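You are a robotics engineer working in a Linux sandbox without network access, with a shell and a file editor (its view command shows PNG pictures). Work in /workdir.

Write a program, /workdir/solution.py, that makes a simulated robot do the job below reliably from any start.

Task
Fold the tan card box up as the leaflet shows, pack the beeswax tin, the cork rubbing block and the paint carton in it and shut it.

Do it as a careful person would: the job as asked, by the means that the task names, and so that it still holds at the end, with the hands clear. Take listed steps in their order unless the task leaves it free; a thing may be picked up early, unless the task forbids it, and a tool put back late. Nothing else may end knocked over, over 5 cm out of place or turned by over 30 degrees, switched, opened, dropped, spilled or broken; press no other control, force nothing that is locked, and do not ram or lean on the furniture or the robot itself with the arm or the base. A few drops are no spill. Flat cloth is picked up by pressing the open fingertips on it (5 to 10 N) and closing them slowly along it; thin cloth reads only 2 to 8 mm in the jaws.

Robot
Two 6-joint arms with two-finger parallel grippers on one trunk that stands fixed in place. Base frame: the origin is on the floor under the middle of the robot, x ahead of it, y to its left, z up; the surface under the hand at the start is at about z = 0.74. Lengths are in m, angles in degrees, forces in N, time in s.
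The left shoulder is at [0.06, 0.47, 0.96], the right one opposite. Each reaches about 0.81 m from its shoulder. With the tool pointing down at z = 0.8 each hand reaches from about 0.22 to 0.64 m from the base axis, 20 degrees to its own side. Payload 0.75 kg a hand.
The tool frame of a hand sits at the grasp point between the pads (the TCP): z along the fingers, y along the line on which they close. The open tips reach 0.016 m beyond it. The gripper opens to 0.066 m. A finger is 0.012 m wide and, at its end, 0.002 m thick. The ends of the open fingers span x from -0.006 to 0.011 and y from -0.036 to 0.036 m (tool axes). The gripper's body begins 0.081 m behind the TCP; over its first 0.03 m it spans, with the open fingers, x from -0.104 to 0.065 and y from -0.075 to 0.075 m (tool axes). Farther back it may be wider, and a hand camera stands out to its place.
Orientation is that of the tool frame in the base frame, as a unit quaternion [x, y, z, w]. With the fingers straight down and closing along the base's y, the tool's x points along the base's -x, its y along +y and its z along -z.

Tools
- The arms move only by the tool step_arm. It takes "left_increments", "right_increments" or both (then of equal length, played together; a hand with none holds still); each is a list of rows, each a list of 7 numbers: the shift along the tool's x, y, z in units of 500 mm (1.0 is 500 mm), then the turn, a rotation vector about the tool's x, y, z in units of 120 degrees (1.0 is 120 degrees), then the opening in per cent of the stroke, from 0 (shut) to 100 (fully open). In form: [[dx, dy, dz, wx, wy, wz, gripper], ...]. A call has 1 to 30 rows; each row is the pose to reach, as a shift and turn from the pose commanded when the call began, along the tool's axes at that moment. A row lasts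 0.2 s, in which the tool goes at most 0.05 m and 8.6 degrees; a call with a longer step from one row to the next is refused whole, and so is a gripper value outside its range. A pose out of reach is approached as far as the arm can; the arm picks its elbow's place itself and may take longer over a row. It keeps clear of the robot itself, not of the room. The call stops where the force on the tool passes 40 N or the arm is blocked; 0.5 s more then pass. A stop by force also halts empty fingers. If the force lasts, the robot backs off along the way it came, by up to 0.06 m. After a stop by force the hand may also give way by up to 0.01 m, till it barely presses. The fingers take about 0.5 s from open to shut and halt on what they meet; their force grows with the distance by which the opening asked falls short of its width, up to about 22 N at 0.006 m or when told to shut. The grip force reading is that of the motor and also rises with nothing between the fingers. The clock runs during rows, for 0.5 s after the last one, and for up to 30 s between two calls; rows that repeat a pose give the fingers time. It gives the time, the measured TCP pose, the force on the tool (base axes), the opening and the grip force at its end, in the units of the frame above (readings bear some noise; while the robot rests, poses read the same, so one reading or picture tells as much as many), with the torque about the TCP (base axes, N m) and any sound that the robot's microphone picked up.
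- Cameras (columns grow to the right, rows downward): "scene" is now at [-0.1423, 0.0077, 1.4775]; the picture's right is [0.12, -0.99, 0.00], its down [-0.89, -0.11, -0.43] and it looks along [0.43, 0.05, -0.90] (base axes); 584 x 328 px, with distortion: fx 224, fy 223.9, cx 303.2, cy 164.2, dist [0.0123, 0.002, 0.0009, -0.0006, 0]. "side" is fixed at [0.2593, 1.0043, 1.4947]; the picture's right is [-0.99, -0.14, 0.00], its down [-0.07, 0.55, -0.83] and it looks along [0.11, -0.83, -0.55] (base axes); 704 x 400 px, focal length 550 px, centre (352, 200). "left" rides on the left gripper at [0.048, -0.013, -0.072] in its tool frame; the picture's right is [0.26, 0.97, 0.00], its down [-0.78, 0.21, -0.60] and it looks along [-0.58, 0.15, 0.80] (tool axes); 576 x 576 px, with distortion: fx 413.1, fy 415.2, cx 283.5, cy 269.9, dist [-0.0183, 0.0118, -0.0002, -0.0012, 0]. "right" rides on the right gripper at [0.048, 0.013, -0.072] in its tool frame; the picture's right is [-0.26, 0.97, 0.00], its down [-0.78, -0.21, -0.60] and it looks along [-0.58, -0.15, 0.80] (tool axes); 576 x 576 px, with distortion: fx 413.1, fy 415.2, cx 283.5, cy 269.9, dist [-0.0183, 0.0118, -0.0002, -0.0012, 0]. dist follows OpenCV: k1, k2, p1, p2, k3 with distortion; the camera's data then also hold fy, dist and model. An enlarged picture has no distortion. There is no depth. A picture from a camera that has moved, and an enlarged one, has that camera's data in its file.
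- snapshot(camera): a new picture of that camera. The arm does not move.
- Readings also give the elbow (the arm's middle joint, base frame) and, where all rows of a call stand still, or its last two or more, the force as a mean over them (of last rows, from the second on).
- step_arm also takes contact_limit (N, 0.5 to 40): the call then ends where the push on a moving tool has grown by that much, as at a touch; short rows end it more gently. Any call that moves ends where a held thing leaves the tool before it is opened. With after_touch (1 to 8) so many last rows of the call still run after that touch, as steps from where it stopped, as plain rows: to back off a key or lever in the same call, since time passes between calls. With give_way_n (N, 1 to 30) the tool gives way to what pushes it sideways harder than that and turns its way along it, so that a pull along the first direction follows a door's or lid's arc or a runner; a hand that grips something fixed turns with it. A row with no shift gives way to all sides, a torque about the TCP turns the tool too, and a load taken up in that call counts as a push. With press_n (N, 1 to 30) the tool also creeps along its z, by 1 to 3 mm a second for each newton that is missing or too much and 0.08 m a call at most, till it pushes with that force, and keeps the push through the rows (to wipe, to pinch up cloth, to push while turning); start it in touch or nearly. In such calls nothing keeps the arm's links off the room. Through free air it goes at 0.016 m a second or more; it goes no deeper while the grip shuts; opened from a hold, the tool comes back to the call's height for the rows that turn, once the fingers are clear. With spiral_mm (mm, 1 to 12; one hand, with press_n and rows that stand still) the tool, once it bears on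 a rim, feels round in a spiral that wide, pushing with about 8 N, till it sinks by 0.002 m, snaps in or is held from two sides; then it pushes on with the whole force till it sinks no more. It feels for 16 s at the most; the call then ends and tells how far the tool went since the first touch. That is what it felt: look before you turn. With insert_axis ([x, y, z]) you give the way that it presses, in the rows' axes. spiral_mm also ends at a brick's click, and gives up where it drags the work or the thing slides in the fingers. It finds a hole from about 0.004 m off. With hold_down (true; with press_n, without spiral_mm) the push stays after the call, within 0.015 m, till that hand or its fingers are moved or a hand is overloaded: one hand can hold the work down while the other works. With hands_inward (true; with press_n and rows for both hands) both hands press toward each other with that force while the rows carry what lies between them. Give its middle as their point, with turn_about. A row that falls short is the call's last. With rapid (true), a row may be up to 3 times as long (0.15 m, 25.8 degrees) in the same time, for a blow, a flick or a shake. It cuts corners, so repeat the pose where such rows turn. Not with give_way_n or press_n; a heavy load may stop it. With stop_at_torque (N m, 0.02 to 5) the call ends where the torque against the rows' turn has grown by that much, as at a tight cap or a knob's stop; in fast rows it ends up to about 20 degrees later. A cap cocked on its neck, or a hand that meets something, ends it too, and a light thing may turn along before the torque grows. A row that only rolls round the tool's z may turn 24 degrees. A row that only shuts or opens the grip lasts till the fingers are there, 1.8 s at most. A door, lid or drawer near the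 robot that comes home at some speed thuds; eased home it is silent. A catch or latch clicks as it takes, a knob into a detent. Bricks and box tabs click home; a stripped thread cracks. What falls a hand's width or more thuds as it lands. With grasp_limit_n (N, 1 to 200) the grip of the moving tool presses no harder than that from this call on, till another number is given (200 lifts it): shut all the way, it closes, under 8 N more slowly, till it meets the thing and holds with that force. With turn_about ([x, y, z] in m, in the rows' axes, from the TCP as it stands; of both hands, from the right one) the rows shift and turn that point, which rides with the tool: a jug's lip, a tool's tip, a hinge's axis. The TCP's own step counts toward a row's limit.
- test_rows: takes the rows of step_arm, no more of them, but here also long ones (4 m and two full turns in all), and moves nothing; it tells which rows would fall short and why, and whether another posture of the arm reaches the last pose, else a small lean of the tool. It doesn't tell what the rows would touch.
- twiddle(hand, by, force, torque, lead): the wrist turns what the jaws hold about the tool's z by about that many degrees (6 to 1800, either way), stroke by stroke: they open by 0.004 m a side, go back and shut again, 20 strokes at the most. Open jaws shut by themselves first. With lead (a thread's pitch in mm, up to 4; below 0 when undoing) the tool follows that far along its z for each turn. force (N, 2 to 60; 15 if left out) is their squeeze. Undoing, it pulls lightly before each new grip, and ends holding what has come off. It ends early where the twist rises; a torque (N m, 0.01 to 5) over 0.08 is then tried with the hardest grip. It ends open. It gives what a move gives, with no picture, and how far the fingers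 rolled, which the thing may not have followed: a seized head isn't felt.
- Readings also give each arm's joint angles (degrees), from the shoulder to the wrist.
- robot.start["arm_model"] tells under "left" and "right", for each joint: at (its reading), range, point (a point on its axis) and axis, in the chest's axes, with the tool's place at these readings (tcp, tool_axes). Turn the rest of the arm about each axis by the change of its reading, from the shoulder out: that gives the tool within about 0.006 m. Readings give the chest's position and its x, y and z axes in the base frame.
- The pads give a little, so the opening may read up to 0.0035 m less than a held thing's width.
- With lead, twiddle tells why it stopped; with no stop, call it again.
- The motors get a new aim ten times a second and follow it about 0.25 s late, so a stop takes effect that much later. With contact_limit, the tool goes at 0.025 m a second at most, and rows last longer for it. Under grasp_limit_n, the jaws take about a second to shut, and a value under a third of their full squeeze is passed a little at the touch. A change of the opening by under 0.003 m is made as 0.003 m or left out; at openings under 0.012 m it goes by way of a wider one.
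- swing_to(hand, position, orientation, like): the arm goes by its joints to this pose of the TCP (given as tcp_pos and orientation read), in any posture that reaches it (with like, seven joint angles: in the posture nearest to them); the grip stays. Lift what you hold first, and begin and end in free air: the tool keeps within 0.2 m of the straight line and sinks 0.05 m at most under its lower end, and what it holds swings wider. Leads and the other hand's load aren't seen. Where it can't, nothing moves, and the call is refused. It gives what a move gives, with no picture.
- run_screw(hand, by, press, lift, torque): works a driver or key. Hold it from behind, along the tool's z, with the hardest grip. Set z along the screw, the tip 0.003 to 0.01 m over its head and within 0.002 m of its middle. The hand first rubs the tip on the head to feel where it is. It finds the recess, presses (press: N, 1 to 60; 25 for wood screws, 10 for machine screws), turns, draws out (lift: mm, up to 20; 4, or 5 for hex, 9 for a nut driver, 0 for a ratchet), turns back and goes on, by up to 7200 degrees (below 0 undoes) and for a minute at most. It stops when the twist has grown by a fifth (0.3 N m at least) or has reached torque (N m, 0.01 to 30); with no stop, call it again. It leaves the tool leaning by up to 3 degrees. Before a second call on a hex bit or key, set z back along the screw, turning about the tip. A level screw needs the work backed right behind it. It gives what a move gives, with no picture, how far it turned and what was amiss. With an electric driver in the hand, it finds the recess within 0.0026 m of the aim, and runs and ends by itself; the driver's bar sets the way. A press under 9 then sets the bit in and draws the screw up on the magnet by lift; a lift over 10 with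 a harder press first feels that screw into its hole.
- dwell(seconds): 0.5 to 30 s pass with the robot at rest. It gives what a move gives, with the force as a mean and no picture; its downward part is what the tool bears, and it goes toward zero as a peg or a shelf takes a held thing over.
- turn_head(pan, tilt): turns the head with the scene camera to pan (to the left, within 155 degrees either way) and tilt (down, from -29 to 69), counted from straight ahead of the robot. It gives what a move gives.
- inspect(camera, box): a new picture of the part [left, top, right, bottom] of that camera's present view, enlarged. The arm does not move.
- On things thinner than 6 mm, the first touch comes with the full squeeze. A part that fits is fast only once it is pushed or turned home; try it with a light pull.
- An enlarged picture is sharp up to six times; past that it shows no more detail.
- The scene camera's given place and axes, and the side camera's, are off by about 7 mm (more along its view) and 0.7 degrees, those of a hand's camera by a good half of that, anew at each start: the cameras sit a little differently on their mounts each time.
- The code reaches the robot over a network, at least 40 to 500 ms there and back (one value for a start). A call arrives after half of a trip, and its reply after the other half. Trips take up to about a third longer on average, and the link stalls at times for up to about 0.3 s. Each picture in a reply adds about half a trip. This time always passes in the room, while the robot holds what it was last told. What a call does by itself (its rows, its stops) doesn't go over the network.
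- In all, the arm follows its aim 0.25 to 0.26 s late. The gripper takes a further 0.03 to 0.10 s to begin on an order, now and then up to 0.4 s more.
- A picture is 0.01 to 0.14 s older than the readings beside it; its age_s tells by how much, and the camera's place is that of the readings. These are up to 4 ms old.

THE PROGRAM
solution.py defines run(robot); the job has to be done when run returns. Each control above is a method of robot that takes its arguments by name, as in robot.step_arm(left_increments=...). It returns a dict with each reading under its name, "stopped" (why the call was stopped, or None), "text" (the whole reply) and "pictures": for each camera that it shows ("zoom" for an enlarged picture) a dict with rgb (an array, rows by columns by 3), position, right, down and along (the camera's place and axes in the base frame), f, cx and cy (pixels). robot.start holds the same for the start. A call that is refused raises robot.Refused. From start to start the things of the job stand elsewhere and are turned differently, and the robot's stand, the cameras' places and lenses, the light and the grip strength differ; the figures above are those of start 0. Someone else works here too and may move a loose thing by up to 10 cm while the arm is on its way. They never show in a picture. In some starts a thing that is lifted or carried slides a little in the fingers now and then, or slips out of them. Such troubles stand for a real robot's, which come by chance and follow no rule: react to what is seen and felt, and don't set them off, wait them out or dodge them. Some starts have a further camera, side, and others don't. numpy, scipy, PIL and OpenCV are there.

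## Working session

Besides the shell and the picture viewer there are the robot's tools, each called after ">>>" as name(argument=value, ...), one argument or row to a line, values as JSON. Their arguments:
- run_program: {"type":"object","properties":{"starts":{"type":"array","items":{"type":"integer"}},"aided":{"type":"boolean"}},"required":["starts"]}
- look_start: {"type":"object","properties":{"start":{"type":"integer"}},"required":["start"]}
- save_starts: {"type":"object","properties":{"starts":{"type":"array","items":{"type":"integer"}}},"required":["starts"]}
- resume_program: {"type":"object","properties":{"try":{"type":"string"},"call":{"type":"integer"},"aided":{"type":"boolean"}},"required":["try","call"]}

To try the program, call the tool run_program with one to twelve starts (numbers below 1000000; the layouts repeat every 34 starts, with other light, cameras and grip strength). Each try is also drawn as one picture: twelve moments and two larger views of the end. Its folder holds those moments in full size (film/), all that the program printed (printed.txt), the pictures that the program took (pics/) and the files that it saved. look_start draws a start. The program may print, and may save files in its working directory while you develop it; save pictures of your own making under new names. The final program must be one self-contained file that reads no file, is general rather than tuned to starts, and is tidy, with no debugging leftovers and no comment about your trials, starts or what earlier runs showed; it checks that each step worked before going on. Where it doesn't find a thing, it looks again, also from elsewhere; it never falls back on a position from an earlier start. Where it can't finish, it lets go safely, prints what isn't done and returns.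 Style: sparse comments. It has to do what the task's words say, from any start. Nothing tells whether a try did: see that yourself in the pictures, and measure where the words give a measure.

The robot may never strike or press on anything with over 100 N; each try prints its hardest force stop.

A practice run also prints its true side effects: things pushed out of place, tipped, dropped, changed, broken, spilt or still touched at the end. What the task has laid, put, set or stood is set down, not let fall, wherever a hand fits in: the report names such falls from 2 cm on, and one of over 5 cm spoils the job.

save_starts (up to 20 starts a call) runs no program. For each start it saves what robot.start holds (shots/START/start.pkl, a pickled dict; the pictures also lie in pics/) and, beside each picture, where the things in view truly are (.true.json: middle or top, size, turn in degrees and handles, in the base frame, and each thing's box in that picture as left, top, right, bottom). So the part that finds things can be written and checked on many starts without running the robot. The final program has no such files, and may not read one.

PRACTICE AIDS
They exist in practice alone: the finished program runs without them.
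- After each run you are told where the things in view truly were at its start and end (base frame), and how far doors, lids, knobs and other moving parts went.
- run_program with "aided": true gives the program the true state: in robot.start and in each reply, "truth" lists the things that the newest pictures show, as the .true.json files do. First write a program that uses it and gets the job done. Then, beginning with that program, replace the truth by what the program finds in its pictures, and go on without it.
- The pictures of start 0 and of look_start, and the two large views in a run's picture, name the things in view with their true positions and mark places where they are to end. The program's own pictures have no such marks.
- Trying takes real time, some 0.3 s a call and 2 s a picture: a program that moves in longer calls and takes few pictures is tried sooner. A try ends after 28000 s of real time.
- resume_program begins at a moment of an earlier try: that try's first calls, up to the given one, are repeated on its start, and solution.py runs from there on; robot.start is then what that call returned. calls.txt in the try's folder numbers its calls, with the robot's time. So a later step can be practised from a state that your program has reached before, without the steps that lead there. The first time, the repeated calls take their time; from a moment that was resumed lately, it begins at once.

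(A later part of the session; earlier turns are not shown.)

>>> run_program(
  starts=[22,28,30,13],
  aided=true,
)

```text
start 22: the program ran to its end; ended at 1286 s after 579 calls; force stops 0; side effects: none; picture: runs/076_start22/film.png
truly, at the start (base frame, m): tan card box middle [0.283, -0.014, 0.741], turned -164.0 degrees; beeswax tin middle [0.549, -0.135, 0.75], turned 44.0 degrees; tan card box inside top [0.284, -0.016, 0.743], turned -164.0 degrees; cork rubbing block middle [0.509, -0.007, 0.75], turned -134.0 degrees; paint carton middle [0.581, 0.123, 0.75], turned -81.0 degrees; tan card box left front ear middle [0.363, 0.126, 0.741], turned to -0.0 degrees (shut 90.0, open 0.0); tan card box inner wall middle [0.236, 0.145, 0.741], turned to 0.0 degrees (shut 90.0, open 0.0); tan card box wall top middle [0.244, 0.119, 0.741], turned to -0.0 degrees (shut 90.0, open 0.0); tan card box front wall middle [0.252, 0.092, 0.741], turned to -0.0 degrees (shut 90.0, open 0.0); tan card box left side middle [0.395, 0.018, 0.741], turned to 0.0 degrees (shut 90.0, open 0.0); tan card box back wall middle [0.315, -0.121, 0.741], turned to -0.0 degrees (shut 90.0, open 0.0); tan card box lid middle [0.345, -0.223, 0.741], turned to 0.0 degrees (shut 90.0, open 0.0); tan card box left back ear middle [0.426, -0.088, 0.741], turned to 0.0 degrees (shut 90.0, open 0.0); tan card box left lid wing middle [0.447, -0.196, 0.741], turned to 0.0 degrees (shut 90.0, open 0.0); tan card box right back ear middle [0.203, -0.153, 0.741], turned to 0.0 degrees (shut 90.0, open 0.0); tan card box right lid wing middle [0.244, -0.256, 0.741], turned to 0.0 degrees (shut 90.0, open 0.0)
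truly, at the end (base frame, m): tan card box middle [0.334, 0.015, 0.741], turned 180.0 degrees; beeswax tin middle [0.294, 0.013, 0.753], turned 5.0 degrees; tan card box inside top [0.334, 0.013, 0.743], turned 180.0 degrees; cork rubbing block middle [0.367, -0.022, 0.753], turned -180.0 degrees; paint carton middle [0.371, 0.037, 0.753], turned 0.0 degrees; tapered walnut key middle [0.532, 0.411, 0.757], turned -90.0 degrees; tapered walnut key middle [0.532, 0.453, 0.757], turned -90.0 degrees; tapered walnut key middle [0.532, 0.495, 0.757], turned -90.0 degrees; pin rest middle [0.532, 0.495, 0.747], turned -90.0 degrees; walnut treadle bar middle [0.532, 0.537, 0.756], turned -90.0 degrees; brass pivot pin middle [0.529, 0.579, 0.756], turned -90.0 degrees; tan card box wall top middle [0.334, 0.098, 0.791], turned to 85.1 degrees (shut 90.0, open 0.0); tan card box front wall middle [0.334, 0.101, 0.766], turned to 89.4 degrees (shut 90.0, open 0.0); tan card box lid flap middle [0.334, 0.09, 0.774], turned to 88.0 degrees (shut 90.0, open 0.0); tan card box inner wall middle [0.334, 0.094, 0.767], turned to 94.0 degrees (shut 90.0, open 0.0); tan card box left front ear middle [0.397, 0.098, 0.766], turned to 89.6 degrees (shut 90.0, open 0.0)
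truly, parts that move: tan card box left front ear turns from 90 (shut) to 0 (open) degrees: -0 at the start, -28.3 to 145.8 on the way, 89.6 at the end; tan card box inner wall turns from 90 (shut) to 0 (open) degrees: 0 at the start, 0 to 109.4 on the way, 94 at the end; tan card box wall top turns from 90 (shut) to 0 (open) degrees: -0 at the start, -0 to 97 on the way, 85.1 at the end; tan card box front wall turns from 90 (shut) to 0 (open) degrees: -0 at the start, -0.2 to 90.6 on the way, 89.4 at the end; tan card box left side turns from 90 (shut) to 0 (open) degrees: 0 at the start, 0 to 146.9 on the way, 89.5 at the end; tan card box back wall turns from 90 (shut) to 0 (open) degrees: -0 at the start, -0.7 to 90.5 on the way, 87.3 at the end; tan card box lid turns from 90 (shut) to 0 (open) degrees: 0 at the start, -3.5 to 91.8 on the way, 91.5 at the end; tan card box left back ear turns from 90 (shut) to 0 (open) degrees: 0 at the start, -28.3 to 146.8 on the way, 86.8 at the end
7.5,2.4 out 338.6,-0.3 Fz23; 
  up from 61 ff7 m 0,-1,1 w58 F -7,-16,26 box=378,46,0 FL=38 
  = (376,51,0.5) flap 16(18) box=378,51,0 FL=18 #427 
>> folding the flap 
  held m 2,2,0 w66 F -3,-5,3 box=377,51,0 FL=129 
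  = (375,52,0.4) flap 74(76) FL=76 #445 
>> moving the box to pack it 
  = (328,10,-0.9) box=330,9,-1 FL=75 #459 
>> fetching the beeswax tin slide beeswax tin right (-48, -48, 0) 505 bees (565,-113,-102.0) 1.00 e[-3.  0.] 
  pressed m 0,1,1 w16 F -1,0,8  
  dragged m -2,-4,0 w16 F -3,-1,4  
  = (328,10,-0.9)  #469 bees (513,-163,-102.0) 0.99 e[-4.  4.] 
>> packing the beeswax tin bees (514,-168,-102.0) 0.98 e[-3. -1.] 
  gripped g17 m 0,0,-2 w51 F 10,7,0  
  over m 0,2,-1 w51 F -6,-13,0  
  down m 2,-1,0 w51 F 1,1,4  
  = (328,10,-0.9)  #487 bees (293,10,-102.0) 0.96 e[4. 2.] 
>> fetching the paint carton slide paint carton left (-64, 32, 0) 505 pain (591,142,-80.0) 0.98 e[-4.  2.] 
  pressed m 1,0,2 w16 F -5,3,12  
  dragged m -2,0,1 w16 F -4,3,3  
  = (328,10,-0.9)  #499 
  pain (523,175,-82.0) 0.95 e[-3.  1.] 
>> packing the paint carton pain (523,176,-80.0) 0.92 e[-3.  2.] 
  gripped g16 m 1,0,-2 w41 F -7,3,4  
  over m 1,2,-1 w41 F -9,13,1  
  down m 0,-1,0 w41 F -8,10,5  
  = (328,10,-0.9)  #518 
  pain (368,33,-2.0) 0.95 e[1. 2.] 
>> fetching the cork rubbing block slide cork rubbing block right (-88, -80, 0) 560 cork (579,-46,46.0) 0.94 e[-5. -1.] 
  pressed m 2,1,7 w16 F -6,-5,10  
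  dragged m -1,0,1 w16 F 4,3,-2  
  = (328,10,-0.9)  #528 cork (486,-121,38.0) 0.97 e[-5.  3.] 
>> packing the cork rubbing block cork (488,-124,38.0) 0.91 e[-3.  0.] 
  gripped g16 m 0,0,0 w39 F -11,-10,2  
  over m 1,0,1 w39 F 6,11,-2  
  down m 0,-1,1 w39 F -8,-11,6  
  = (328,10,-0.9)  #547 cork None 0.70 true [0.362, -0.028, 0.753] 
>> shutting the lid sight 62 [-2.6 -1.  -0.2] 
  stands m 0,2,1 w10 F -4,3,16 FW=90 
  lifted m 2,-1,2 w2 F -5,-11,-1 LFE=91 LID=14 FL=59 
  let go m 1,-1,1 w31 F 0,-1,-6 LID=-1 FL=67 
  under m 3,-7,1 w0 F -7,-22,9 box=331,11,-1 FW=91 LID=-4 FL=75 
  lid64 m -1,-1,0 w0 F -4,-9,4 box=334,14,0 WT=85 IW=94 BW=90 LID=61 FL=76 
  lid62 m -2,0,-1 w0 F 7,9,-4 LFE=90 FW=90 LID=60 
  lid61 m -2,0,1 w0 F 6,7,-2 FW=89 LID=58 FL=89 
  lid67 m -1,-1,1 w0 F -7,-12,6 FW=90 LID=64 FL=99 
  lid73 m -1,-1,1 w0 F -6,-12,7 LID=71 FL=106 
  lid79 m 0,-1,1 w0 F -5,-8,5 LID=78 FL=109 
  down m -1,-1,-2 w0 F -1,-4,6 FW=89 LID=92 FL=89 
  = (332,15,-0.3) back 88(87) lid 91(92) flap 88(88) box=334,15,0 FL=88 #579 
DONE
clock 1286 real 1673 cpu 34

start 28: the program ran to its end; ended at 1818 s after 968 calls; force stops 11, the hardest at 42 N; side effects: none; picture: runs/076_start28/film.png
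truly, at the start (base frame, m): tan card box middle [0.288, -0.052, 0.741], turned 168.0 degrees; beeswax tin middle [0.502, -0.18, 0.75], turned -162.0 degrees; tan card box inside top [0.288, -0.054, 0.743], turned 168.0 degrees; cork rubbing block middle [0.513, -0.014, 0.75], turned -173.0 degrees; paint carton middle [0.565, 0.083, 0.75], turned -75.0 degrees; tan card box back wall middle [0.265, -0.161, 0.741], turned to -0.0 degrees (shut 90.0, open 0.0); tan card box left back ear middle [0.378, -0.185, 0.741], turned to 0.0 degrees (shut 90.0, open 0.0); tan card box inner wall middle [0.323, 0.11, 0.741], turned to -0.0 degrees (shut 90.0, open 0.0); tan card box wall top middle [0.318, 0.084, 0.741], turned to -0.0 degrees (shut 90.0, open 0.0); tan card box front wall middle [0.312, 0.056, 0.741], turned to -0.0 degrees (shut 90.0, open 0.0); tan card box left side middle [0.402, -0.077, 0.741], turned to 0.0 degrees (shut 90.0, open 0.0); tan card box lid middle [0.242, -0.265, 0.741], turned to 0.0 degrees (shut 90.0, open 0.0); tan card box left lid wing middle [0.345, -0.29, 0.741], turned to 0.0 degrees (shut 90.0, open 0.0); tan card box left front ear middle [0.425, 0.033, 0.741], turned to -0.0 degrees (shut 90.0, open 0.0); tan card box right front ear middle [0.199, 0.082, 0.741], turned to -0.0 degrees (shut 90.0, open 0.0); tan card box right side middle [0.175, -0.028, 0.741], turned to 0.0 degrees (shut 90.0, open 0.0)
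truly, at the end (base frame, m): tan card box middle [0.373, 0.022, 0.742], turned 170.0 degrees; beeswax tin middle [0.548, -0.128, 0.75], turned -162.0 degrees; tan card box inside top [0.372, 0.021, 0.743], turned 170.0 degrees; cork rubbing block middle [0.539, 0.223, 0.75], turned -173.0 degrees; paint carton middle [0.605, 0.087, 0.75], turned -73.0 degrees; tan card box lid flap middle [0.318, -0.292, 0.742], turned to 0.2 degrees (shut 90.0, open 0.0); tapered walnut key middle [0.532, 0.395, 0.757], turned -90.0 degrees; tapered walnut key middle [0.532, 0.353, 0.757], turned -90.0 degrees; brass pivot pin middle [0.529, 0.479, 0.756], turned -90.0 degrees; walnut treadle bar middle [0.532, 0.437, 0.756], turned -90.0 degrees; tapered walnut key middle [0.532, 0.311, 0.757], turned -90.0 degrees; pin rest middle [0.532, 0.395, 0.747], turned -90.0 degrees; tan card box lid middle [0.336, -0.192, 0.741], turned to 0.0 degrees (shut 90.0, open 0.0); tan card box left lid wing middle [0.439, -0.213, 0.742], turned to 0.2 degrees (shut 90.0, open 0.0); tan card box inner wall middle [0.401, 0.186, 0.742], turned to -0.0 degrees (shut 90.0, open 0.0); tan card box right lid wing middle [0.231, -0.177, 0.742], turned to 0.3 degrees (shut 90.0, open 0.0)
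truly, parts that move: tan card box back wall turns from 90 (shut) to 0 (open) degrees: -0 at the start, -0.4 to 0.1 on the way, -0 at the end; tan card box left back ear turns from 90 (shut) to 0 (open) degrees: 0 at the start, 0 to 0.3 on the way, 0.2 at the end; tan card box inner wall turns from 90 (shut) to 0 (open) degrees: -0 at the start, -0 to -0 on the way, -0 at the end; tan card box wall top turns from 90 (shut) to 0 (open) degrees: -0 at the start, -0 to 1.1 on the way, 0.1 at the end; tan card box front wall turns from 90 (shut) to 0 (open) degrees: -0 at the start, -0.2 to 0.3 on the way, -0 at the end; tan card box left side turns from 90 (shut) to 0 (open) degrees: 0 at the start, 0 to 0.3 on the way, 0.2 at the end; tan card box lid turns from 90 (shut) to 0 (open) degrees: 0 at the start, -0.2 to 0.3 on the way, 0 at the end; tan card box left lid wing turns from 90 (shut) to 0 (open) degrees: 0 at the start, 0 to 0.2 on the way, 0.2 at the end
 in lifting the near side: something is in the left hand's way

  = (372,25,-9.5) near side 4(0)  #565 
>> moving the box to fold it 
  = (372,26,-9.5)  #580 
>> moving the box to fold it 
  = (372,26,-9.5)  #595 
>> moving the box to fold it 
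  = (372,26,-9.5)  #610 
>> lifting the near side Trouble in lifting the near side: something is in the left hand's way

  = (372,26,-9.5) near side 4(0)  #616 
>> moving the box to fold it 
  = (372,26,-9.5)  #631 
>> moving the box to fold it 
  = (372,26,-9.5)  #646 
>> moving the box to fold it 
  = (372,26,-9.5)  #661 
>> lifting the near side Trouble in lifting the near side: something is in the left hand's way

  = (372,26,-9.5) near side 4(0)  #667 
>> moving the box to fold it 
  = (372,26,-9.5)  #682 
>> moving the box to fold it 
  = (372,26,-9.5)  #697 
>> moving the box to fold it 
  = (372,26,-9.5)  #712 
>> lifting the near side Trouble in lifting the near side: something is in the left hand's way

  = (372,26,-9.5) near side 4(0)  #718 
>> moving the box to fold it 
  = (372,26,-9.5)  #733 
>> moving the box to fold it 
  = (372,26,-9.5)  #748 
>> moving the box to fold it 
  = (372,26,-9.5)  #763 
>> lifting the near side Trouble in lifting the near side: something is in the left hand's way

  = (372,26,-9.5) near side 4(0)  #769 
>> moving the box to fold it 
  = (372,26,-9.5)  #784 
>> moving the box to fold it 
  = (372,26,-9.5)  #799 
>> moving the box to fold it 
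  = (372,26,-9.5)  #814 
>> lifting the near side Trouble in lifting the near side: something is in the left hand's way

  = (372,26,-9.5) near side 4(0)  #820 
>> moving the box to fold it 
  = (372,26,-9.5)  #835 
>> moving the box to fold it 
  = (372,26,-9.5)  #850 
>> moving the box to fold it 
  = (372,26,-9.5)  #865 
>> lifting the near side Trouble in lifting the near side: something is in the left hand's way

  = (372,26,-9.5) near side 4(0)  #871 
>> moving the box to fold it 
  = (372,26,-9.5)  #886 
>> moving the box to fold it 
  = (372,26,-9.5)  #901 
>> moving the box to fold it 
  = (372,26,-9.5)  #916 
>> lifting the near side Trouble in lifting the near side: something is in the left hand's way

  = (372,26,-9.5) near side 4(0)  #922 
>> moving the box to fold it 
  = (372,26,-9.5)  #937 
>> moving the box to fold it 
  = (372,26,-9.5)  #952 
>> moving the box to fold it 
  = (372,26,-9.5)  #967 
FAILED lifting the near side doesn't succeed ['experiment:1757', 'work:1628', 'carry_on:1639'] 
clock 1817 real 2056 cpu 72

start 30: the program ran to its end; ended at 1233 s after 637 calls; force stops 0; side effects: none; picture: runs/076_start30/film.png
truly, at the start (base frame, m): tan card box middle [0.323, -0.046, 0.741], turned -153.0 degrees; beeswax tin middle [0.526, -0.013, 0.75], turned -61.0 degrees; tan card box inside top [0.324, -0.047, 0.743], turned -153.0 degrees; cork rubbing block middle [0.514, 0.098, 0.75], turned -7.0 degrees; paint carton middle [0.452, 0.258, 0.75], turned 42.0 degrees; tan card box back wall middle [0.374, -0.144, 0.741], turned to -0.0 degrees (shut 90.0, open 0.0); tan card box left side middle [0.427, 0.008, 0.741], turned to 0.0 degrees (shut 90.0, open 0.0); tan card box right side middle [0.22,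 -0.099, 0.741], turned to 0.0 degrees (shut 90.0, open 0.0); tan card box left back ear middle [0.477, -0.091, 0.741], turned to 0.0 degrees (shut 90.0, open 0.0); tan card box right back ear middle [0.271, -0.197, 0.741], turned to 0.0 degrees (shut 90.0, open 0.0); tan card box front wall middle [0.272, 0.053, 0.741], turned to -0.0 degrees (shut 90.0, open 0.0); tan card box wall top middle [0.26, 0.078, 0.741], turned to -0.0 degrees (shut 90.0, open 0.0); tan card box lid middle [0.423, -0.239, 0.741], turned to 0.0 degrees (shut 90.0, open 0.0); tan card box left front ear middle [0.375, 0.108, 0.741], turned to -0.0 degrees (shut 90.0, open 0.0); tan card box inner wall middle [0.247, 0.102, 0.741], turned to -0.0 degrees (shut 90.0, open 0.0); tan card box left lid wing middle [0.519, -0.193, 0.741], turned to 0.0 degrees (shut 90.0, open 0.0)
truly, at the end (base frame, m): tan card box middle [0.345, 0.031, 0.741], turned -175.0 degrees; beeswax tin middle [0.305, 0.025, 0.753], turned -53.0 degrees; tan card box inside top [0.345, 0.029, 0.743], turned -175.0 degrees; cork rubbing block middle [0.37, 0.02, 0.753], turned 15.0 degrees; paint carton middle [0.376, 0.064, 0.753], turned 15.0 degrees; tan card box lid flap middle [0.359, -0.115, 0.929], turned to 73.2 degrees (shut 90.0, open 0.0); tapered walnut key middle [0.532, 0.411, 0.757], turned -90.0 degrees; tapered walnut key middle [0.532, 0.453, 0.757], turned -90.0 degrees; tapered walnut key middle [0.532, 0.495, 0.757], turned -90.0 degrees; tan card box lid middle [0.359, -0.116, 0.839], turned to 57.3 degrees (shut 90.0, open 0.0); tan card box right lid wing middle [0.27, -0.106, 0.846], turned to 89.7 degrees (shut 90.0, open 0.0); pin rest middle [0.532, 0.495, 0.747], turned -90.0 degrees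; walnut treadle bar middle [0.532, 0.537, 0.756], turned -90.0 degrees; tan card box wall top middle [0.338, 0.114, 0.791], turned to 82.4 degrees (shut 90.0, open 0.0); tan card box front wall middle [0.337, 0.118, 0.766], turned to 89.5 degrees (shut 90.0, open 0.0); tan card box inner wall middle [0.338, 0.111, 0.767], turned to 96.6 degrees (shut 90.0, open 0.0)
truly, parts that move: tan card box back wall turns from 90 (shut) to 0 (open) degrees: -0 at the start, -0.5 to 23.5 on the way, 20.8 at the end; tan card box left side turns from 90 (shut) to 0 (open) degrees: 0 at the start, 0 to 149.4 on the way, 88.7 at the end; tan card box right side turns from 90 (shut) to 0 (open) degrees: 0 at the start, 0 to 149.3 on the way, 88.7 at the end; tan card box left back ear turns from 90 (shut) to 0 (open) degrees: 0 at the start, -39.3 to 172 on the way, 172 at the end; tan card box right back ear turns from 90 (shut) to 0 (open) degrees: 0 at the start, -39.2 to 172 on the way, 162.1 at the end; tan card box front wall turns from 90 (shut) to 0 (open) degrees: -0 at the start, -0.2 to 90.6 on the way, 89.5 at the end; tan card box wall top turns from 90 (shut) to 0 (open) degrees: -0 at the start, -0 to 97.3 on the way, 82.4 at the end; tan card box lid turns from 90 (shut) to 0 (open) degrees: 0 at the start, -0.3 to 126.6 on the way, 57.3 at the end
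105 RW=105 
  lid73 m -3,-1,-2 w0 F -8,-15,14 box=333,6,4 LFE=90 LID=125 LW=107 RW=108 
  lid79 m -2,3,4 w0 F -8,-13,17 box=334,8,4 LID=121 LW=113 RW=111 (slipped off) 
  down m 0,8,23 w0 F -9,-11,22 box=336,15,5 FW=89 LID=122 LW=121 RW=122 [reloc err [ 0.2 -0.3  0.7] 1.07] 
  = (337,16,5.7) back 24(7) lid 49(56) flap 88(73) box=337,16,5 WT=82 LID=56 FL=73 LW=89 RW=90 #573 
>> shutting the lid sight 51 [ 3.1 -0.1 -1.1] 
  stands m 0,1,2 w10 F -4,5,18 LFE=91 LBE=104 RBE=104 FW=91 IW=97 BW=17 
  under m 1,2,2 w0 F 2,0,4  
  lid64 m 1,1,1 w0 F -7,-10,4 RBE=172 LID=113 LW=99 RW=99 
  lid62 m -1,1,-2 w0 F 10,10,-4 LFE=90 FW=90 LID=114 
  lid61 m -1,1,-1 w0 F 9,10,-3 LID=115 LW=98 RW=98 
  lid67 m -1,0,0 w0 F -7,-10,3 LID=117 LW=100 RW=100 
  lid73 m -1,0,1 w0 F -7,-10,5 LID=118 LW=103 RW=103 
  lid79 m 0,0,4 w0 F -10,-11,9 LID=119 LW=110 RW=110 
  down m 3,6,21 w0 F -11,-14,21 box=340,21,5 LS=88 RS=88 LID=120 LW=123 RW=123 [reloc err [-0.  -0.2  1. ] 1.11] 
  = (340,22,6.0) back 16(17) lid 63(57) flap 88(73) box=340,22,5 LID=57 LW=89 RW=90 #596 
>> shutting the lid sight 43 [ 6.6  0.5 -3.7] 
  stands m -1,1,2 w10 F -3,5,18 LS=89 RS=89 LFE=91 RBE=104 IW=98 BW=20 
  under m 0,1,3 w0 F 3,0,4 FW=91 
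  lid64 m 1,1,2 w0 F -5,-7,2 RBE=172 IW=97 LID=109 LW=98 RW=98 
  lid62 m -2,1,-2 w0 F 9,11,-3 LFE=90 FW=90 LID=111 
  lid61 m -2,2,-3 w0 F 9,10,-4 FW=89 
  lid67 m -2,0,0 w0 F -7,-10,3 FW=90 LID=115 LW=100 RW=100 
  lid73 m -2,0,0 w0 F -8,-10,4 LID=117 LW=103 RW=103 
  lid79 m -1,0,3 w0 F -10,-14,8 LID=118 LW=110 RW=111 
  down m 1,5,20 w0 F -12,-14,19 box=342,26,5 LS=88 RS=88 LW=122 RW=122 
  = (343,26,6.3) back 16(20) lid 63(57) flap 88(72) box=343,26,5 LID=57 FL=72 LW=89 RW=90 #616 
>> shutting the lid sight 40 [ 5.1  0.8 -3.2] 
  stands m 1,1,2 w10 F 0,3,17 LS=89 RS=89 LFE=91 RBE=104 BW=21 
  under m 2,1,4 w0 F 4,0,4 FW=91 
  lid64 m 1,1,1 w0 F -4,-6,2 LBE=172 LID=108 LW=99 RW=99 
  lid62 m -2,2,-3 w0 F 9,10,-5 LFE=90 RBE=172 FW=90 LID=111 
  lid61 m -1,2,-2 w0 F 9,9,-5 FW=89 LW=98 RW=98 
  lid67 m -1,0,-1 w0 F -8,-10,4 FW=90 LID=114 LW=100 RW=100 
  lid73 m -1,0,1 w0 F -9,-11,6 LID=116 LW=103 RW=103 
  lid79 m -1,0,3 w0 F -11,-13,7 LW=110 RW=110 
  down m 2,5,20 w0 F -12,-14,19 box=345,30,5 LS=88 RS=88 LID=117 LW=122 RW=122 [reloc err [ 0.8 -0.9  0.8] 0.85] 
  = (346,30,5.8) back 24(21) lid 56(57) flap 88(73) box=345,31,5 LID=57 FL=73 RW=90 #637 
FAILED shutting the lid doesn't succeed ['experiment:1757', 'work:1628', 'carry_on:1639'] 
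clock 1233 real 1751 cpu 55

start 13: the program ran to its end; ended at 729 s after 363 calls; force stops 3, the hardest at 40 N; side effects: none; picture: runs/076_start13/film.png
truly, at the start (base frame, m): tan card box middle [0.312, 0.097, 0.741], turned -172.0 degrees; beeswax tin middle [0.608, 0.234, 0.75], turned 35.0 degrees; tan card box inside top [0.312, 0.095, 0.743], turned -172.0 degrees; cork rubbing block middle [0.536, 0.008, 0.75], turned -74.0 degrees; paint carton middle [0.453, 0.323, 0.75], turned -46.0 degrees; tan card box back wall middle [0.327, -0.013, 0.741], turned to -0.0 degrees (shut 90.0, open 0.0); tan card box left back ear middle [0.442, 0.003, 0.741], turned to 0.0 degrees (shut 90.0, open 0.0); tapered walnut key middle [0.532, 0.461, 0.757], turned -90.0 degrees; tan card box lid middle [0.341, -0.118, 0.741], turned to 0.0 degrees (shut 90.0, open 0.0); tan card box left lid wing middle [0.447, -0.107, 0.741], turned to 0.0 degrees (shut 90.0, open 0.0); tan card box left front ear middle [0.411, 0.224, 0.741], turned to -0.0 degrees (shut 90.0, open 0.0); tan card box right back ear middle [0.212, -0.029, 0.741], turned to 0.0 degrees (shut 90.0, open 0.0); tapered walnut key middle [0.532, 0.503, 0.757], turned -90.0 degrees; tan card box left side middle [0.427, 0.113, 0.741], turned to 0.0 degrees (shut 90.0, open 0.0); tan card box right lid wing middle [0.237, -0.136, 0.741], turned to 0.0 degrees (shut 90.0, open 0.0); tan card box right side middle [0.197, 0.081, 0.741], turned to 0.0 degrees (shut 90.0, open 0.0)
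truly, at the end (base frame, m): tan card box middle [0.391, 0.056, 0.741], turned -180.0 degrees; beeswax tin middle [0.608, 0.234, 0.75], turned 35.0 degrees; tan card box inside top [0.391, 0.054, 0.743], turned -180.0 degrees; cork rubbing block middle [0.593, 0.016, 0.75], turned -76.0 degrees; paint carton middle [0.487, 0.323, 0.75], turned -44.0 degrees; tan card box lid flap middle [0.392, -0.263, 0.742], turned to 0.5 degrees (shut 90.0, open 0.0); tapered walnut key middle [0.532, 0.461, 0.757], turned -90.0 degrees; tan card box wall top middle [0.391, 0.173, 0.784], turned to 42.1 degrees (shut 90.0, open 0.0); tapered walnut key middle [0.532, 0.503, 0.757], turned -90.0 degrees; tan card box inner wall middle [0.391, 0.15, 0.797], turned to 62.2 degrees (shut 90.0, open 0.0); tapered walnut key middle [0.532, 0.545, 0.757], turned -90.0 degrees; tan card box front wall middle [0.391, 0.158, 0.761], turned to 52.0 degrees (shut 90.0, open 0.0); tan card box right front ear middle [0.327, 0.142, 0.768], turned to 85.0 degrees (shut 90.0, open 0.0); tan card box right lid wing middle [0.286, -0.164, 0.742], turned to 0.3 degrees (shut 90.0, open 0.0); pin rest middle [0.532, 0.545, 0.747], turned -90.0 degrees; tan card box lid middle [0.392, -0.161, 0.741], turned to -0.0 degrees (shut 90.0, open 0.0)
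truly, parts that move: tan card box back wall turns from 90 (shut) to 0 (open) degrees: -0 at the start, -0.3 to 1.3 on the way, -0 at the end; tan card box left back ear turns from 90 (shut) to 0 (open) degrees: 0 at the start, -32.9 to 0.2 on the way, -15.4 at the end; tan card box lid turns from 90 (shut) to 0 (open) degrees: 0 at the start, -0.4 to 0.2 on the way, -0 at the end; tan card box left lid wing turns from 90 (shut) to 0 (open) degrees: 0 at the start, 0 to 0.3 on the way, 0.3 at the end; tan card box left front ear turns from 90 (shut) to 0 (open) degrees: -0 at the start, -33 to 144.9 on the way, 86.1 at the end; tan card box right back ear turns from 90 (shut) to 0 (open) degrees: 0 at the start, -32.3 to 0.1 on the way, -14.9 at the end; tan card box left side turns from 90 (shut) to 0 (open) degrees: 0 at the start, 0 to 147.9 on the way, 87.4 at the end; tan card box right lid wing turns from 90 (shut) to 0 (open) degrees: 0 at the start, 0 to 0.3 on the way, 0.3 at the end
 back ear -16(-16) LFE=-16 #175 
>> folding the near front ear sight 50 [ 2.3 -1.   1.9] 
  held m 2,1,0 w13 F -1,3,1 LS=88 RS=79 RFE=142 LBE=-16 
  = (375,47,1.2) near side 80(79) near front ear 84(84) box=380,49,1 RFE=84 #194 
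>> folding the far front ear sight 43 [ 1.3 -0.3  0.8] 
  held m 1,1,-2 w13 F -3,4,3 LS=81 LFE=145 
  = (375,47,1.2) far side 84(81) far front ear 96(86)  #210 
>> squaring the near side 
  pushed m -4,-2,-2 w66 F -13,10,7 box=381,48,1 RS=92 LFE=86 
  = (374,46,1.0) near side 90(88) box=380,48,1 #227 
>> squaring the far side 
  pushed m 4,0,-3 w66 F 14,-7,-7 box=379,49,1 LS=92 RS=88 
  = (373,47,1.5) far side 91(88) box=378,48,2 #243 
>> lifting the inner wall sight 36 [-4.1 -2.9  5.5] land w66.0 g0 in 126.3,5.1 out 192.1,0.0 Fz13; shut w55.6 g9 in 133.2,2.2 out 188.7,-0.2 Fz21; 
  up from 56 ff0 m 1,-6,-3 w41 F -4,7,20 box=385,39,4 LS=90 LFE=88 IW=5 
  = (379,36,3.7) inner 8(5) box=385,37,4 WT=2 #255 
>> lifting the inner wall sight 34 [-10.7  -4.7  10.9] land w66.0 g0 in 127.2,5.1 out 193.0,0.0 Fz11; shut w57.2 g8 in 130.8,2.4 out 188.0,-0.1 Fz18; 
  up from 57 ff6 m 1,0,1 w54 F -7,17,25 box=387,34,4 LS=89 LFE=87 WT=15 IW=34 
  = (382,26,4.2) inner 20(17) box=388,28,4 WT=2 IW=17 #272 
>> moving the box to fold it 
  = (379,46,0.9) box=385,48,1 #287 
>> folding the front wall 
  inner m 0,-3,4 w27 F -8,2,8 LS=87 RS=87 LFE=90 RFE=90 FW=90 WT=22 IW=130 
  shut g33 m -2,0,-5 w9 F 8,-10,-9 box=383,51,1 TILT1 LS=88 RS=88 FW=91 WT=57 IW=122 BW=1 
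  open m 3,3,2 w29 F 2,-3,5 box=383,51,1 FW=90 WT=52 IW=119 BW=0 
  = (377,49,1.0) front 51(52) top 31(30) inner 21(74) box=382,51,1 RFE=86 FW=52 WT=30 IW=74 #309 
>> folding the front wall Trouble in folding the front wall: stopped in row 24 (left hand): the force on the tool passed its limit at 40 N (the reading

  = (380,49,0.7) front 51(52) top 38(42) inner 15(65) box=386,50,1 WT=42 IW=65 #324 
>> folding the front wall Trouble in folding the front wall: stopped in row 15 (left hand): the force on the tool passed its limit at 40 N (the reading

  = (384,51,0.3) front 51(49) top 24(42) inner 75(56) box=389,53,0 FW=49 IW=56 #343 
>> folding the front wall Trouble in folding the front wall: stopped in row 17 (left hand): the force on the tool passed its limit at 40 N (the reading

  = (386,55,0.2) front 51(52) top 38(42) inner 15(62) box=391,56,0 RFE=85 FW=52 IW=62 #362 
FAILED folding the front wall doesn't succeed ['experiment:1757', 'work:1628', 'carry_on:1639'] 
clock 726 real 886 cpu 31
```

```bash
cd /workdir && ls && wc -l src/*.py && ls runs | tail -8 && cat q.sh p.sh
```

```text
006_start1.fit
006_start4.fit
build.py
dev.py
devkit.py
dry.py
dryall.sh
e1.py
ed.py
exp.py
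geo.py
kin.py
kin_c.py
last.sh
lib.py
lib0.py
m.png
m1.png
m7.png
mont.py
old
p.sh
pics
q.sh
rect.py
rect_raw.png
runs
shots
solution.py
src
start0
sysid.py
sysid2.py
sysid3.py
sysid4.py
t1.py
t10.py
t11.py
t12.py
t13.py
t14.py
t15.py
t16.py
t17.py
t18.py
t19.py
t2.py
t20.py
t21.py
t22.py
t23.py
t24.py
t3.py
t4.py
t5.py
t6.py
t7.py
t8.py
t9.py
tab.py
vis0.py
vm.py
x1.py
   82 src/a_base.py
  124 src/b_arm.py
  113 src/c_box.py
  169 src/c_vision.py
  142 src/d_rig.py
  150 src/e_survey.py
  218 src/f_bench.py
  252 src/g_fold.py
  288 src/h_pack.py
  110 src/i_run.py
 1648 total
073_start28
073_start30
074_start0
075_start0
076_start13
076_start22
076_start28
076_start30
#!/bin/bash
# compact log
d=$(ls -d /workdir/runs/${1:-0}* | tail -1); echo $d
grep -v '^$' $d/printed.txt | tr '\n' '~' | sed 's/~ */ /g;s/>> /\n/g' | sed -E 's/ F -?[0-9]+,-?[0-9]+,-?[0-9]+//g;s/land w[^;]*; //;s/shut w([0-9.]+) [^;]*;//;s/ the / /g;s/  +/ /g;s/-{20,}//;s/(pain|cork|bees) \([^)]*\) 0\.9[0-9] e\[[^]]*\] //g;s/box=[-0-9,]+ //g;s/paint carton/PC/g;s/cork rubbing block/CB/g;s/beeswax tin/BT/g' | cut -c1-${2:-260}
#!/bin/bash
# print the log of the newest run (or the one given)
d=$(ls -d /workdir/runs/${1:-0}* | tail -1); echo $d; grep -v '^$' $d/printed.txt | cut -c1-${2:-190}
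```

```bash
cd /workdir && cat src/a_base.py src/b_arm.py src/c_box.py
```

```text
import re
from itertools import islice, product

import cv2
import numpy as np
from scipy.ndimage import map_coordinates
from scipy.optimize import least_squares
from scipy.spatial.transform import Rotation

# Lengths are in mm. The box frame lies on the table under the middle of the
# box's floor: Y points to the front wall, X to the side away from the robot.
TABLE = 740.0
DECK = 186, 838  # front and top of the robot's own body, with a margin
CARD = 3.0
TIP = 16.0
STROKE = 66.0
HANDS = ("left", "right")
SIDE = {"left": 1, "right": -1}
EX, EY, EZ = np.eye(3)


class Failed(Exception):
    pass


class Stopped(Failed):
    pass


def vec(*a):
    return np.array(a, float)


def unit(v):
    return np.asarray(v, float) / np.linalg.norm(v)


def expm(w):
    return cv2.Rodrigues(np.asarray(w, float))[0]


def logm(R):
    return Rotation.from_matrix(R).as_rotvec()


def rot(axis, deg):
    return expm(unit(axis) * np.radians(deg))


def frame(z, y):
    z = unit(z)
    y = unit(y - z * (z @ y))
    return np.column_stack([np.cross(y, z), y, z])


def polar(r, deg):
    return r * np.cos(np.radians(deg)), r * np.sin(np.radians(deg))


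class Place:
    """A pose on the table."""

    def __init__(self, x, y, yaw):
        self.x, self.y, self.yaw = x, y, yaw
        self.o, self.R = vec(x, y, TABLE), rot(EZ, yaw)

    def world(self, p):
        return np.asarray(p, float) @ self.R.T + self.o

    def edges(self, edges):
        return self.world(edges[0]), edges[1] @ self.R.T, edges[2] @ self.R.T

    def local(self, p):
        return (np.asarray(p, float) - self.o) @ self.R

    def moved(self, x, y, yaw):
        return Place(self.x + x, self.y + y, self.yaw + yaw)

    def apart(self, other):
        """About how far the box's parts lie from where they would at the other place."""
        return np.linalg.norm(self.o - other.o) + 2.5 * abs(self.yaw - other.yaw)


def hull(gap):
    """Points on the hand's outside, in the tool's axes from the fingertips."""
    fingers = [(x, s * (gap / 2 + 2 + 0.47 * h), -h) for s in (1, -1) for h in range(0, 80, 10)
               for x in (-0.4 * h, 10 + 0.25 * h)]
    rail = [(x, y, -90) for x in (-25, 25) for y in np.linspace(-77, 77, 9)]
    cameras = [(x, y, z) for x, z in ((65, -85), (45, -85), (-90, -108), (-117, -108), (-117, -153))
               for y in (-33, -11, 11, 33)]
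    return np.array(fingers + rail + cameras)


class Arm:
    """Kinematics of one arm, with its joint offsets and friction."""

    USED = [0, 1, 3, 4, 5, 6]
    STRAIGHT = np.radians(11)
    FRICTION = vec(0.16, 1.13, 0.42, 0.12, 0.2, 0.11)
    SAG = vec(0, -0.5, 0.04, 0, -0.1, 0)
    WEIGHT = vec(21, 15)
    STIFFNESS = vec(150, 240, 300, 60, 80, 10) * 1000

    def __init__(self, name, start):
        m = start["arm_model"][name]
        chest = vec(*start["chest position"]) * 1000
        self.name = name
        self.at = np.radians(m["at"])[self.USED]
        self.range = np.radians(m["range"])[self.USED]
        self.range[2, 0] = self.STRAIGHT
        self.points = np.array(m["point"])[self.USED] * 1000 + chest
        self.axes = np.array([unit(m["axis"][i]) for i in self.USED])
        self.tcp = vec(*m["tcp"]) * 1000 + chest
        self.tool = Rotation.from_matrix(np.array(m["tool_axes"]).T).as_matrix()
        self.calib = np.zeros(15)
        self.bias = np.zeros(6)
        self.way = np.zeros(6)
        self.read(start)
        self.home = self.q
        self.aim = self.reading
        self.goal = self.pose()
        self.gap = min(self.width, STROKE)

    def fk(self, q):
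        R, t, axes, points = np.eye(3), np.zeros(3), [], []
        for a, c, d in zip(self.axes, self.points, q - self.at):
            axes.append(R @ a)
            points.append(R @ c + t)
            Q = expm(a * d)
            t, R = t + R @ (c - Q @ c), R @ Q
        p, axes = R @ self.tcp + t, np.array(axes)
        return p, R @ self.tool, np.vstack([np.cross(axes, p - points).T, axes.T])

    def true_fk(self, q, calib=None, lever=None):
        c = self.calib if calib is None else calib
        lever = self.fk(q)[2][2] if lever is None else lever
        d = c[:6].copy()
        d[[1, 2, 4]] += c[6:9] * (lever[[1, 2, 4]] + (500, 290, 0)) / 1000
        p, R, J = self.fk(q + d)
        return p + TIP * R[:, 2], R, J

    def ik(self, tip, R, q):
        """Joint readings at which the fingertips truly lie at this pose, and the miss."""
        w = vec(1, 1, 1, 200, 200, 200)
        for _ in range(40):
            p, Q, J = self.true_fk(q)
            e = np.r_[tip - TIP * R[:, 2] - p + TIP * Q[:, 2], logm(R @ Q.T)] * w
            if np.abs(e).max() < 0.03:
                break
            J = J * w[:, None]
            step = np.linalg.solve(J.T @ J + 30 * np.eye(6), J.T @ e)
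            q = q + step * min(1, 0.3 / np.abs(step).max())
            q = np.clip(q, self.range[:, 0] + 0.04, self.range[:, 1] - 0.04)
        return q, np.linalg.norm(e)

    def span(self, point):
        return np.linalg.norm((point - self.points[0])[:2])

    def bearing(self, point):
        x, y, _ = point - self.points[0]
        return np.degrees(np.arctan2(y, x))

    def reaches(self, tip, R):
        x, _, z = (tip + hull(STROKE) @ R.T).T
        if self.span(tip - 200 * R[:, 2]) > 588 or np.any((x < DECK[0]) & (z < DECK[1])):
            return False
        return self.ik(tip, R, self.q)[1] < 1

    def read(self, reply):
        pos = vec(*reply[self.name + "_tcp_pos"]) * 1000
        R = Rotation.from_quat(reply[self.name + "_orientation"]).as_matrix()
        q = np.radians(reply[self.name + "_joint angles"])[self.USED]
        p, Q, J = self.fk(q)
        w = vec(20, 20, 20, 1600, 1600, 1600)
        e = np.r_[pos - p, logm(R @ Q.T)] * w
        A = np.vstack([J * w[:, None], np.eye(6) * 2000])
        self.q = q + np.linalg.lstsq(A, np.r_[e, np.zeros(6)], rcond=None)[0]
        self.reading = pos, R
        self.width = reply[self.name + "_gripper_width"] * 1000
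        self.grip = reply[self.name + "_finger_force"]

    def pose(self):
        return self.true_fk(self.q)[:2]

    def lag(self, J, force=None):
        """By how much the joints stay behind their aims. Their friction grows with the load they bear."""
        torque = np.zeros(6) if force is None else J[:3].T @ force
        reach = -0.0027 * (J[2, 1] + 480) * np.eye(6)[1]
        borne = np.ones(6)
        borne[1:3] = np.clip(np.abs(1 + torque[1:3] / (self.WEIGHT * J[2, 1:3])), 0.2, 1.5)
        friction = self.way * borne * (self.FRICTION + reach)
        return np.radians(friction + self.SAG - reach) + self.bias + torque / self.STIFFNESS

    def aims(self, path):
        """Poses to command, so that the arm follows the path in spite of its friction."""
        q, out = self.q, []
        for tip, R, gap, force in path:
            nxt, miss = self.ik(tip, R, q)
            if miss > (12 if tip[2] < TABLE + 90 else 60):
                raise Failed("the %s hand can't reach %s" % (self.name, tip.round()))
            self.way = np.clip(self.way + (nxt - q) / np.radians(0.15), -1, 1)
            q, J = nxt, self.fk(nxt)[2]
            out.append((*self.fk(q + self.lag(J, force))[:2], gap))
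        self.wanted = q
        return out



def mirrored(half):
    return half + [(-x, y) for x, y in half[::-1]]


# Each panel's parent, the way it points on the flat blank, and how far out its crease lies.
CREASES = {
    "front": ("floor", EY, 86.6), "top": ("front", EY, 135.5), "inner": ("top", EY, 142.4),
    "back": ("floor", -EY, 86.6), "lid": ("back", -EY, 135.5), "flap": ("lid", -EY, 298.5)}
PANELS = {
    "floor": mirrored([(91.5, -86.6), (91.5, 86.6)]),
    "front": mirrored([(93, 86.6), (93, 135.5)]),
    "top": mirrored([(88.7, 135.5), (88.4, 142.4)]),
    "inner": mirrored([(88.4, 142.4), (86, 188.7), (68, 188.7), (66, 191.7), (35, 191.7), (33, 188.7)]),
    "back": mirrored([(93, -135.5), (93, -86.6)]),
    "lid": mirrored([(87.3, -298), (87.3, -135.5)]),
    "flap": mirrored([(70.5, -337.5), (82, -298)])}
for _name, _s in (("far", 1), ("near", -1)):
    for _part, _crease, _outline in (
            ("side", ("floor", _s * EX, 91.5), [(91.5, -83.3), (140.3, -83.3), (140.3, 83.3), (91.5, 83.3)]),
            ("front ear", (_name + " side", EY, 83.3),
             [(95, 83.3), (138.3, 83.3), (138.3, 123), (128.7, 142.7), (95, 142.7)]),
            ("back ear", (_name + " side", -EY, 83.3),
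             [(95, -139), (128.3, -139), (138.3, -119.3), (138.3, -83.3), (95, -83.3)]),
            ("wing", ("lid", _s * EX, 87), [(87, -290), (127.7, -274.3), (127.7, -185.3), (117, -166),
                                            (110, -156), (103, -148), (95, -142.6), (87, -141.7)])):
        CREASES[_name + " " + _part] = _crease
        PANELS[_name + " " + _part] = [(_s * x, y) for x, y in _outline][::_s]
SLOTS = [[(s * 32.7, 82), (s * 69, 82), (s * 69, 77.3), (s * 32.7, 77.3)][::s] for s in (1, -1)]


def folded(panel, points, angles):
    """Where points of the flat blank lie once the creases have these angles."""
    p = np.asarray(points, float)
    while panel in CREASES:
        parent, out, distance = CREASES[panel]
        crease = out * distance + EZ * CARD / 2
        p = (p - crease) @ rot(np.cross(out, EZ), angles.get(panel, 0)).T + crease
        panel = parent
    return p


def rim(outline, z, step=4):
    """Points along a counterclockwise outline, and its direction there."""
    points, ways = [], []
    for a, b in zip(outline, outline[1:] + outline[:1]):
        a, d = vec(*a, z), vec(*b, z) - (*a, z)
        n = int(np.linalg.norm(d) / step)
        points += [a + d * (k + 0.5) / n for k in range(n)]
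        ways += [unit(d)] * n
    return np.array(points), np.array(ways)


def covers(panel, points, margin=0.0):
    outline = np.float32(PANELS[panel])
    return np.array([cv2.pointPolygonTest(outline, (float(x), float(y)), True) > margin for x, y, _ in points])


def blank_edges():
    """Points, directions and outward normals of the flat blank's cut edges."""
    P, T = map(np.vstack, zip(*(rim(outline, CARD) for outline in [*PANELS.values(), *SLOTS])))
    N = np.cross(T, EZ)
    free = ~np.any([covers(panel, P + 3.5 * N, -0.5) for panel in PANELS], 0)
    free |= (np.abs(P[:, 1] - 79.6) < 3) & (np.abs(P[:, 0]) < 80)
    return np.array([P[free], T[free], N[free]])


def folded_rim(panel, angles, z):
    P, T = rim(PANELS[panel], z)
    moved = folded(panel, P, angles)
    return moved, folded(panel, P + T, angles) - moved


def slabs(angles, panels=PANELS):
    return [folded(panel, [(x, y, z) for x, y in PANELS[panel] for z in (0, CARD)], angles) for panel in panels]


def hidden_by_card(eye, points, angles):
    """Which points of the box frame can't be seen from there for the box's own panels."""
    hidden = np.zeros(len(points), bool)
    for panel in PANELS:
        origin, *ends = folded(panel, np.vstack([0 * EZ, np.eye(3)]) + EZ * CARD / 2, angles)
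        e, p = (eye - origin) @ (ends - origin).T, (points - origin) @ (ends - origin).T
        through = np.flatnonzero((p[:, 2] * e[2] < 0) & (np.abs(p[:, 2]) > CARD))
        if len(through):
            p = p[through]
            hidden[through] |= covers(panel, p + (e - p) * p[:, 2:] / (p[:, 2:] - e[2]), -1.5)
    return hidden


def carried_by(name):
    """A panel and all that hang on it."""
    return [name] + [p for child, (parent, _, _) in CREASES.items() if parent == name for p in carried_by(child)]


class Item:
    """A thing to pack. Its hues are given as shares of the card's, its slot in the box frame."""

    HEIGHT = 20

    def __init__(self, name, length, width, hues, slot, rough=False):
        self.name, self.width, self.hues, self.slot, self.rough = name, width, hues, slot, rough
        self.round = length == width
        if self.round:
            self.outline = np.array([(*polar(width / 2, a), 0) for a in range(0, 360, 20)])
        else:
            corners = mirrored([(length / 2, -width / 2), (length / 2, width / 2)])
            self.outline = np.vstack([rim(corners, 0, 10)[0], np.c_[corners, np.zeros(4)]])
        self.solid = np.vstack([self.outline, self.outline + self.HEIGHT * EZ])
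        self.top = (0.92 if self.round else 1) * self.outline + self.HEIGHT * EZ
        self.place = None
        self.stowed = False
```

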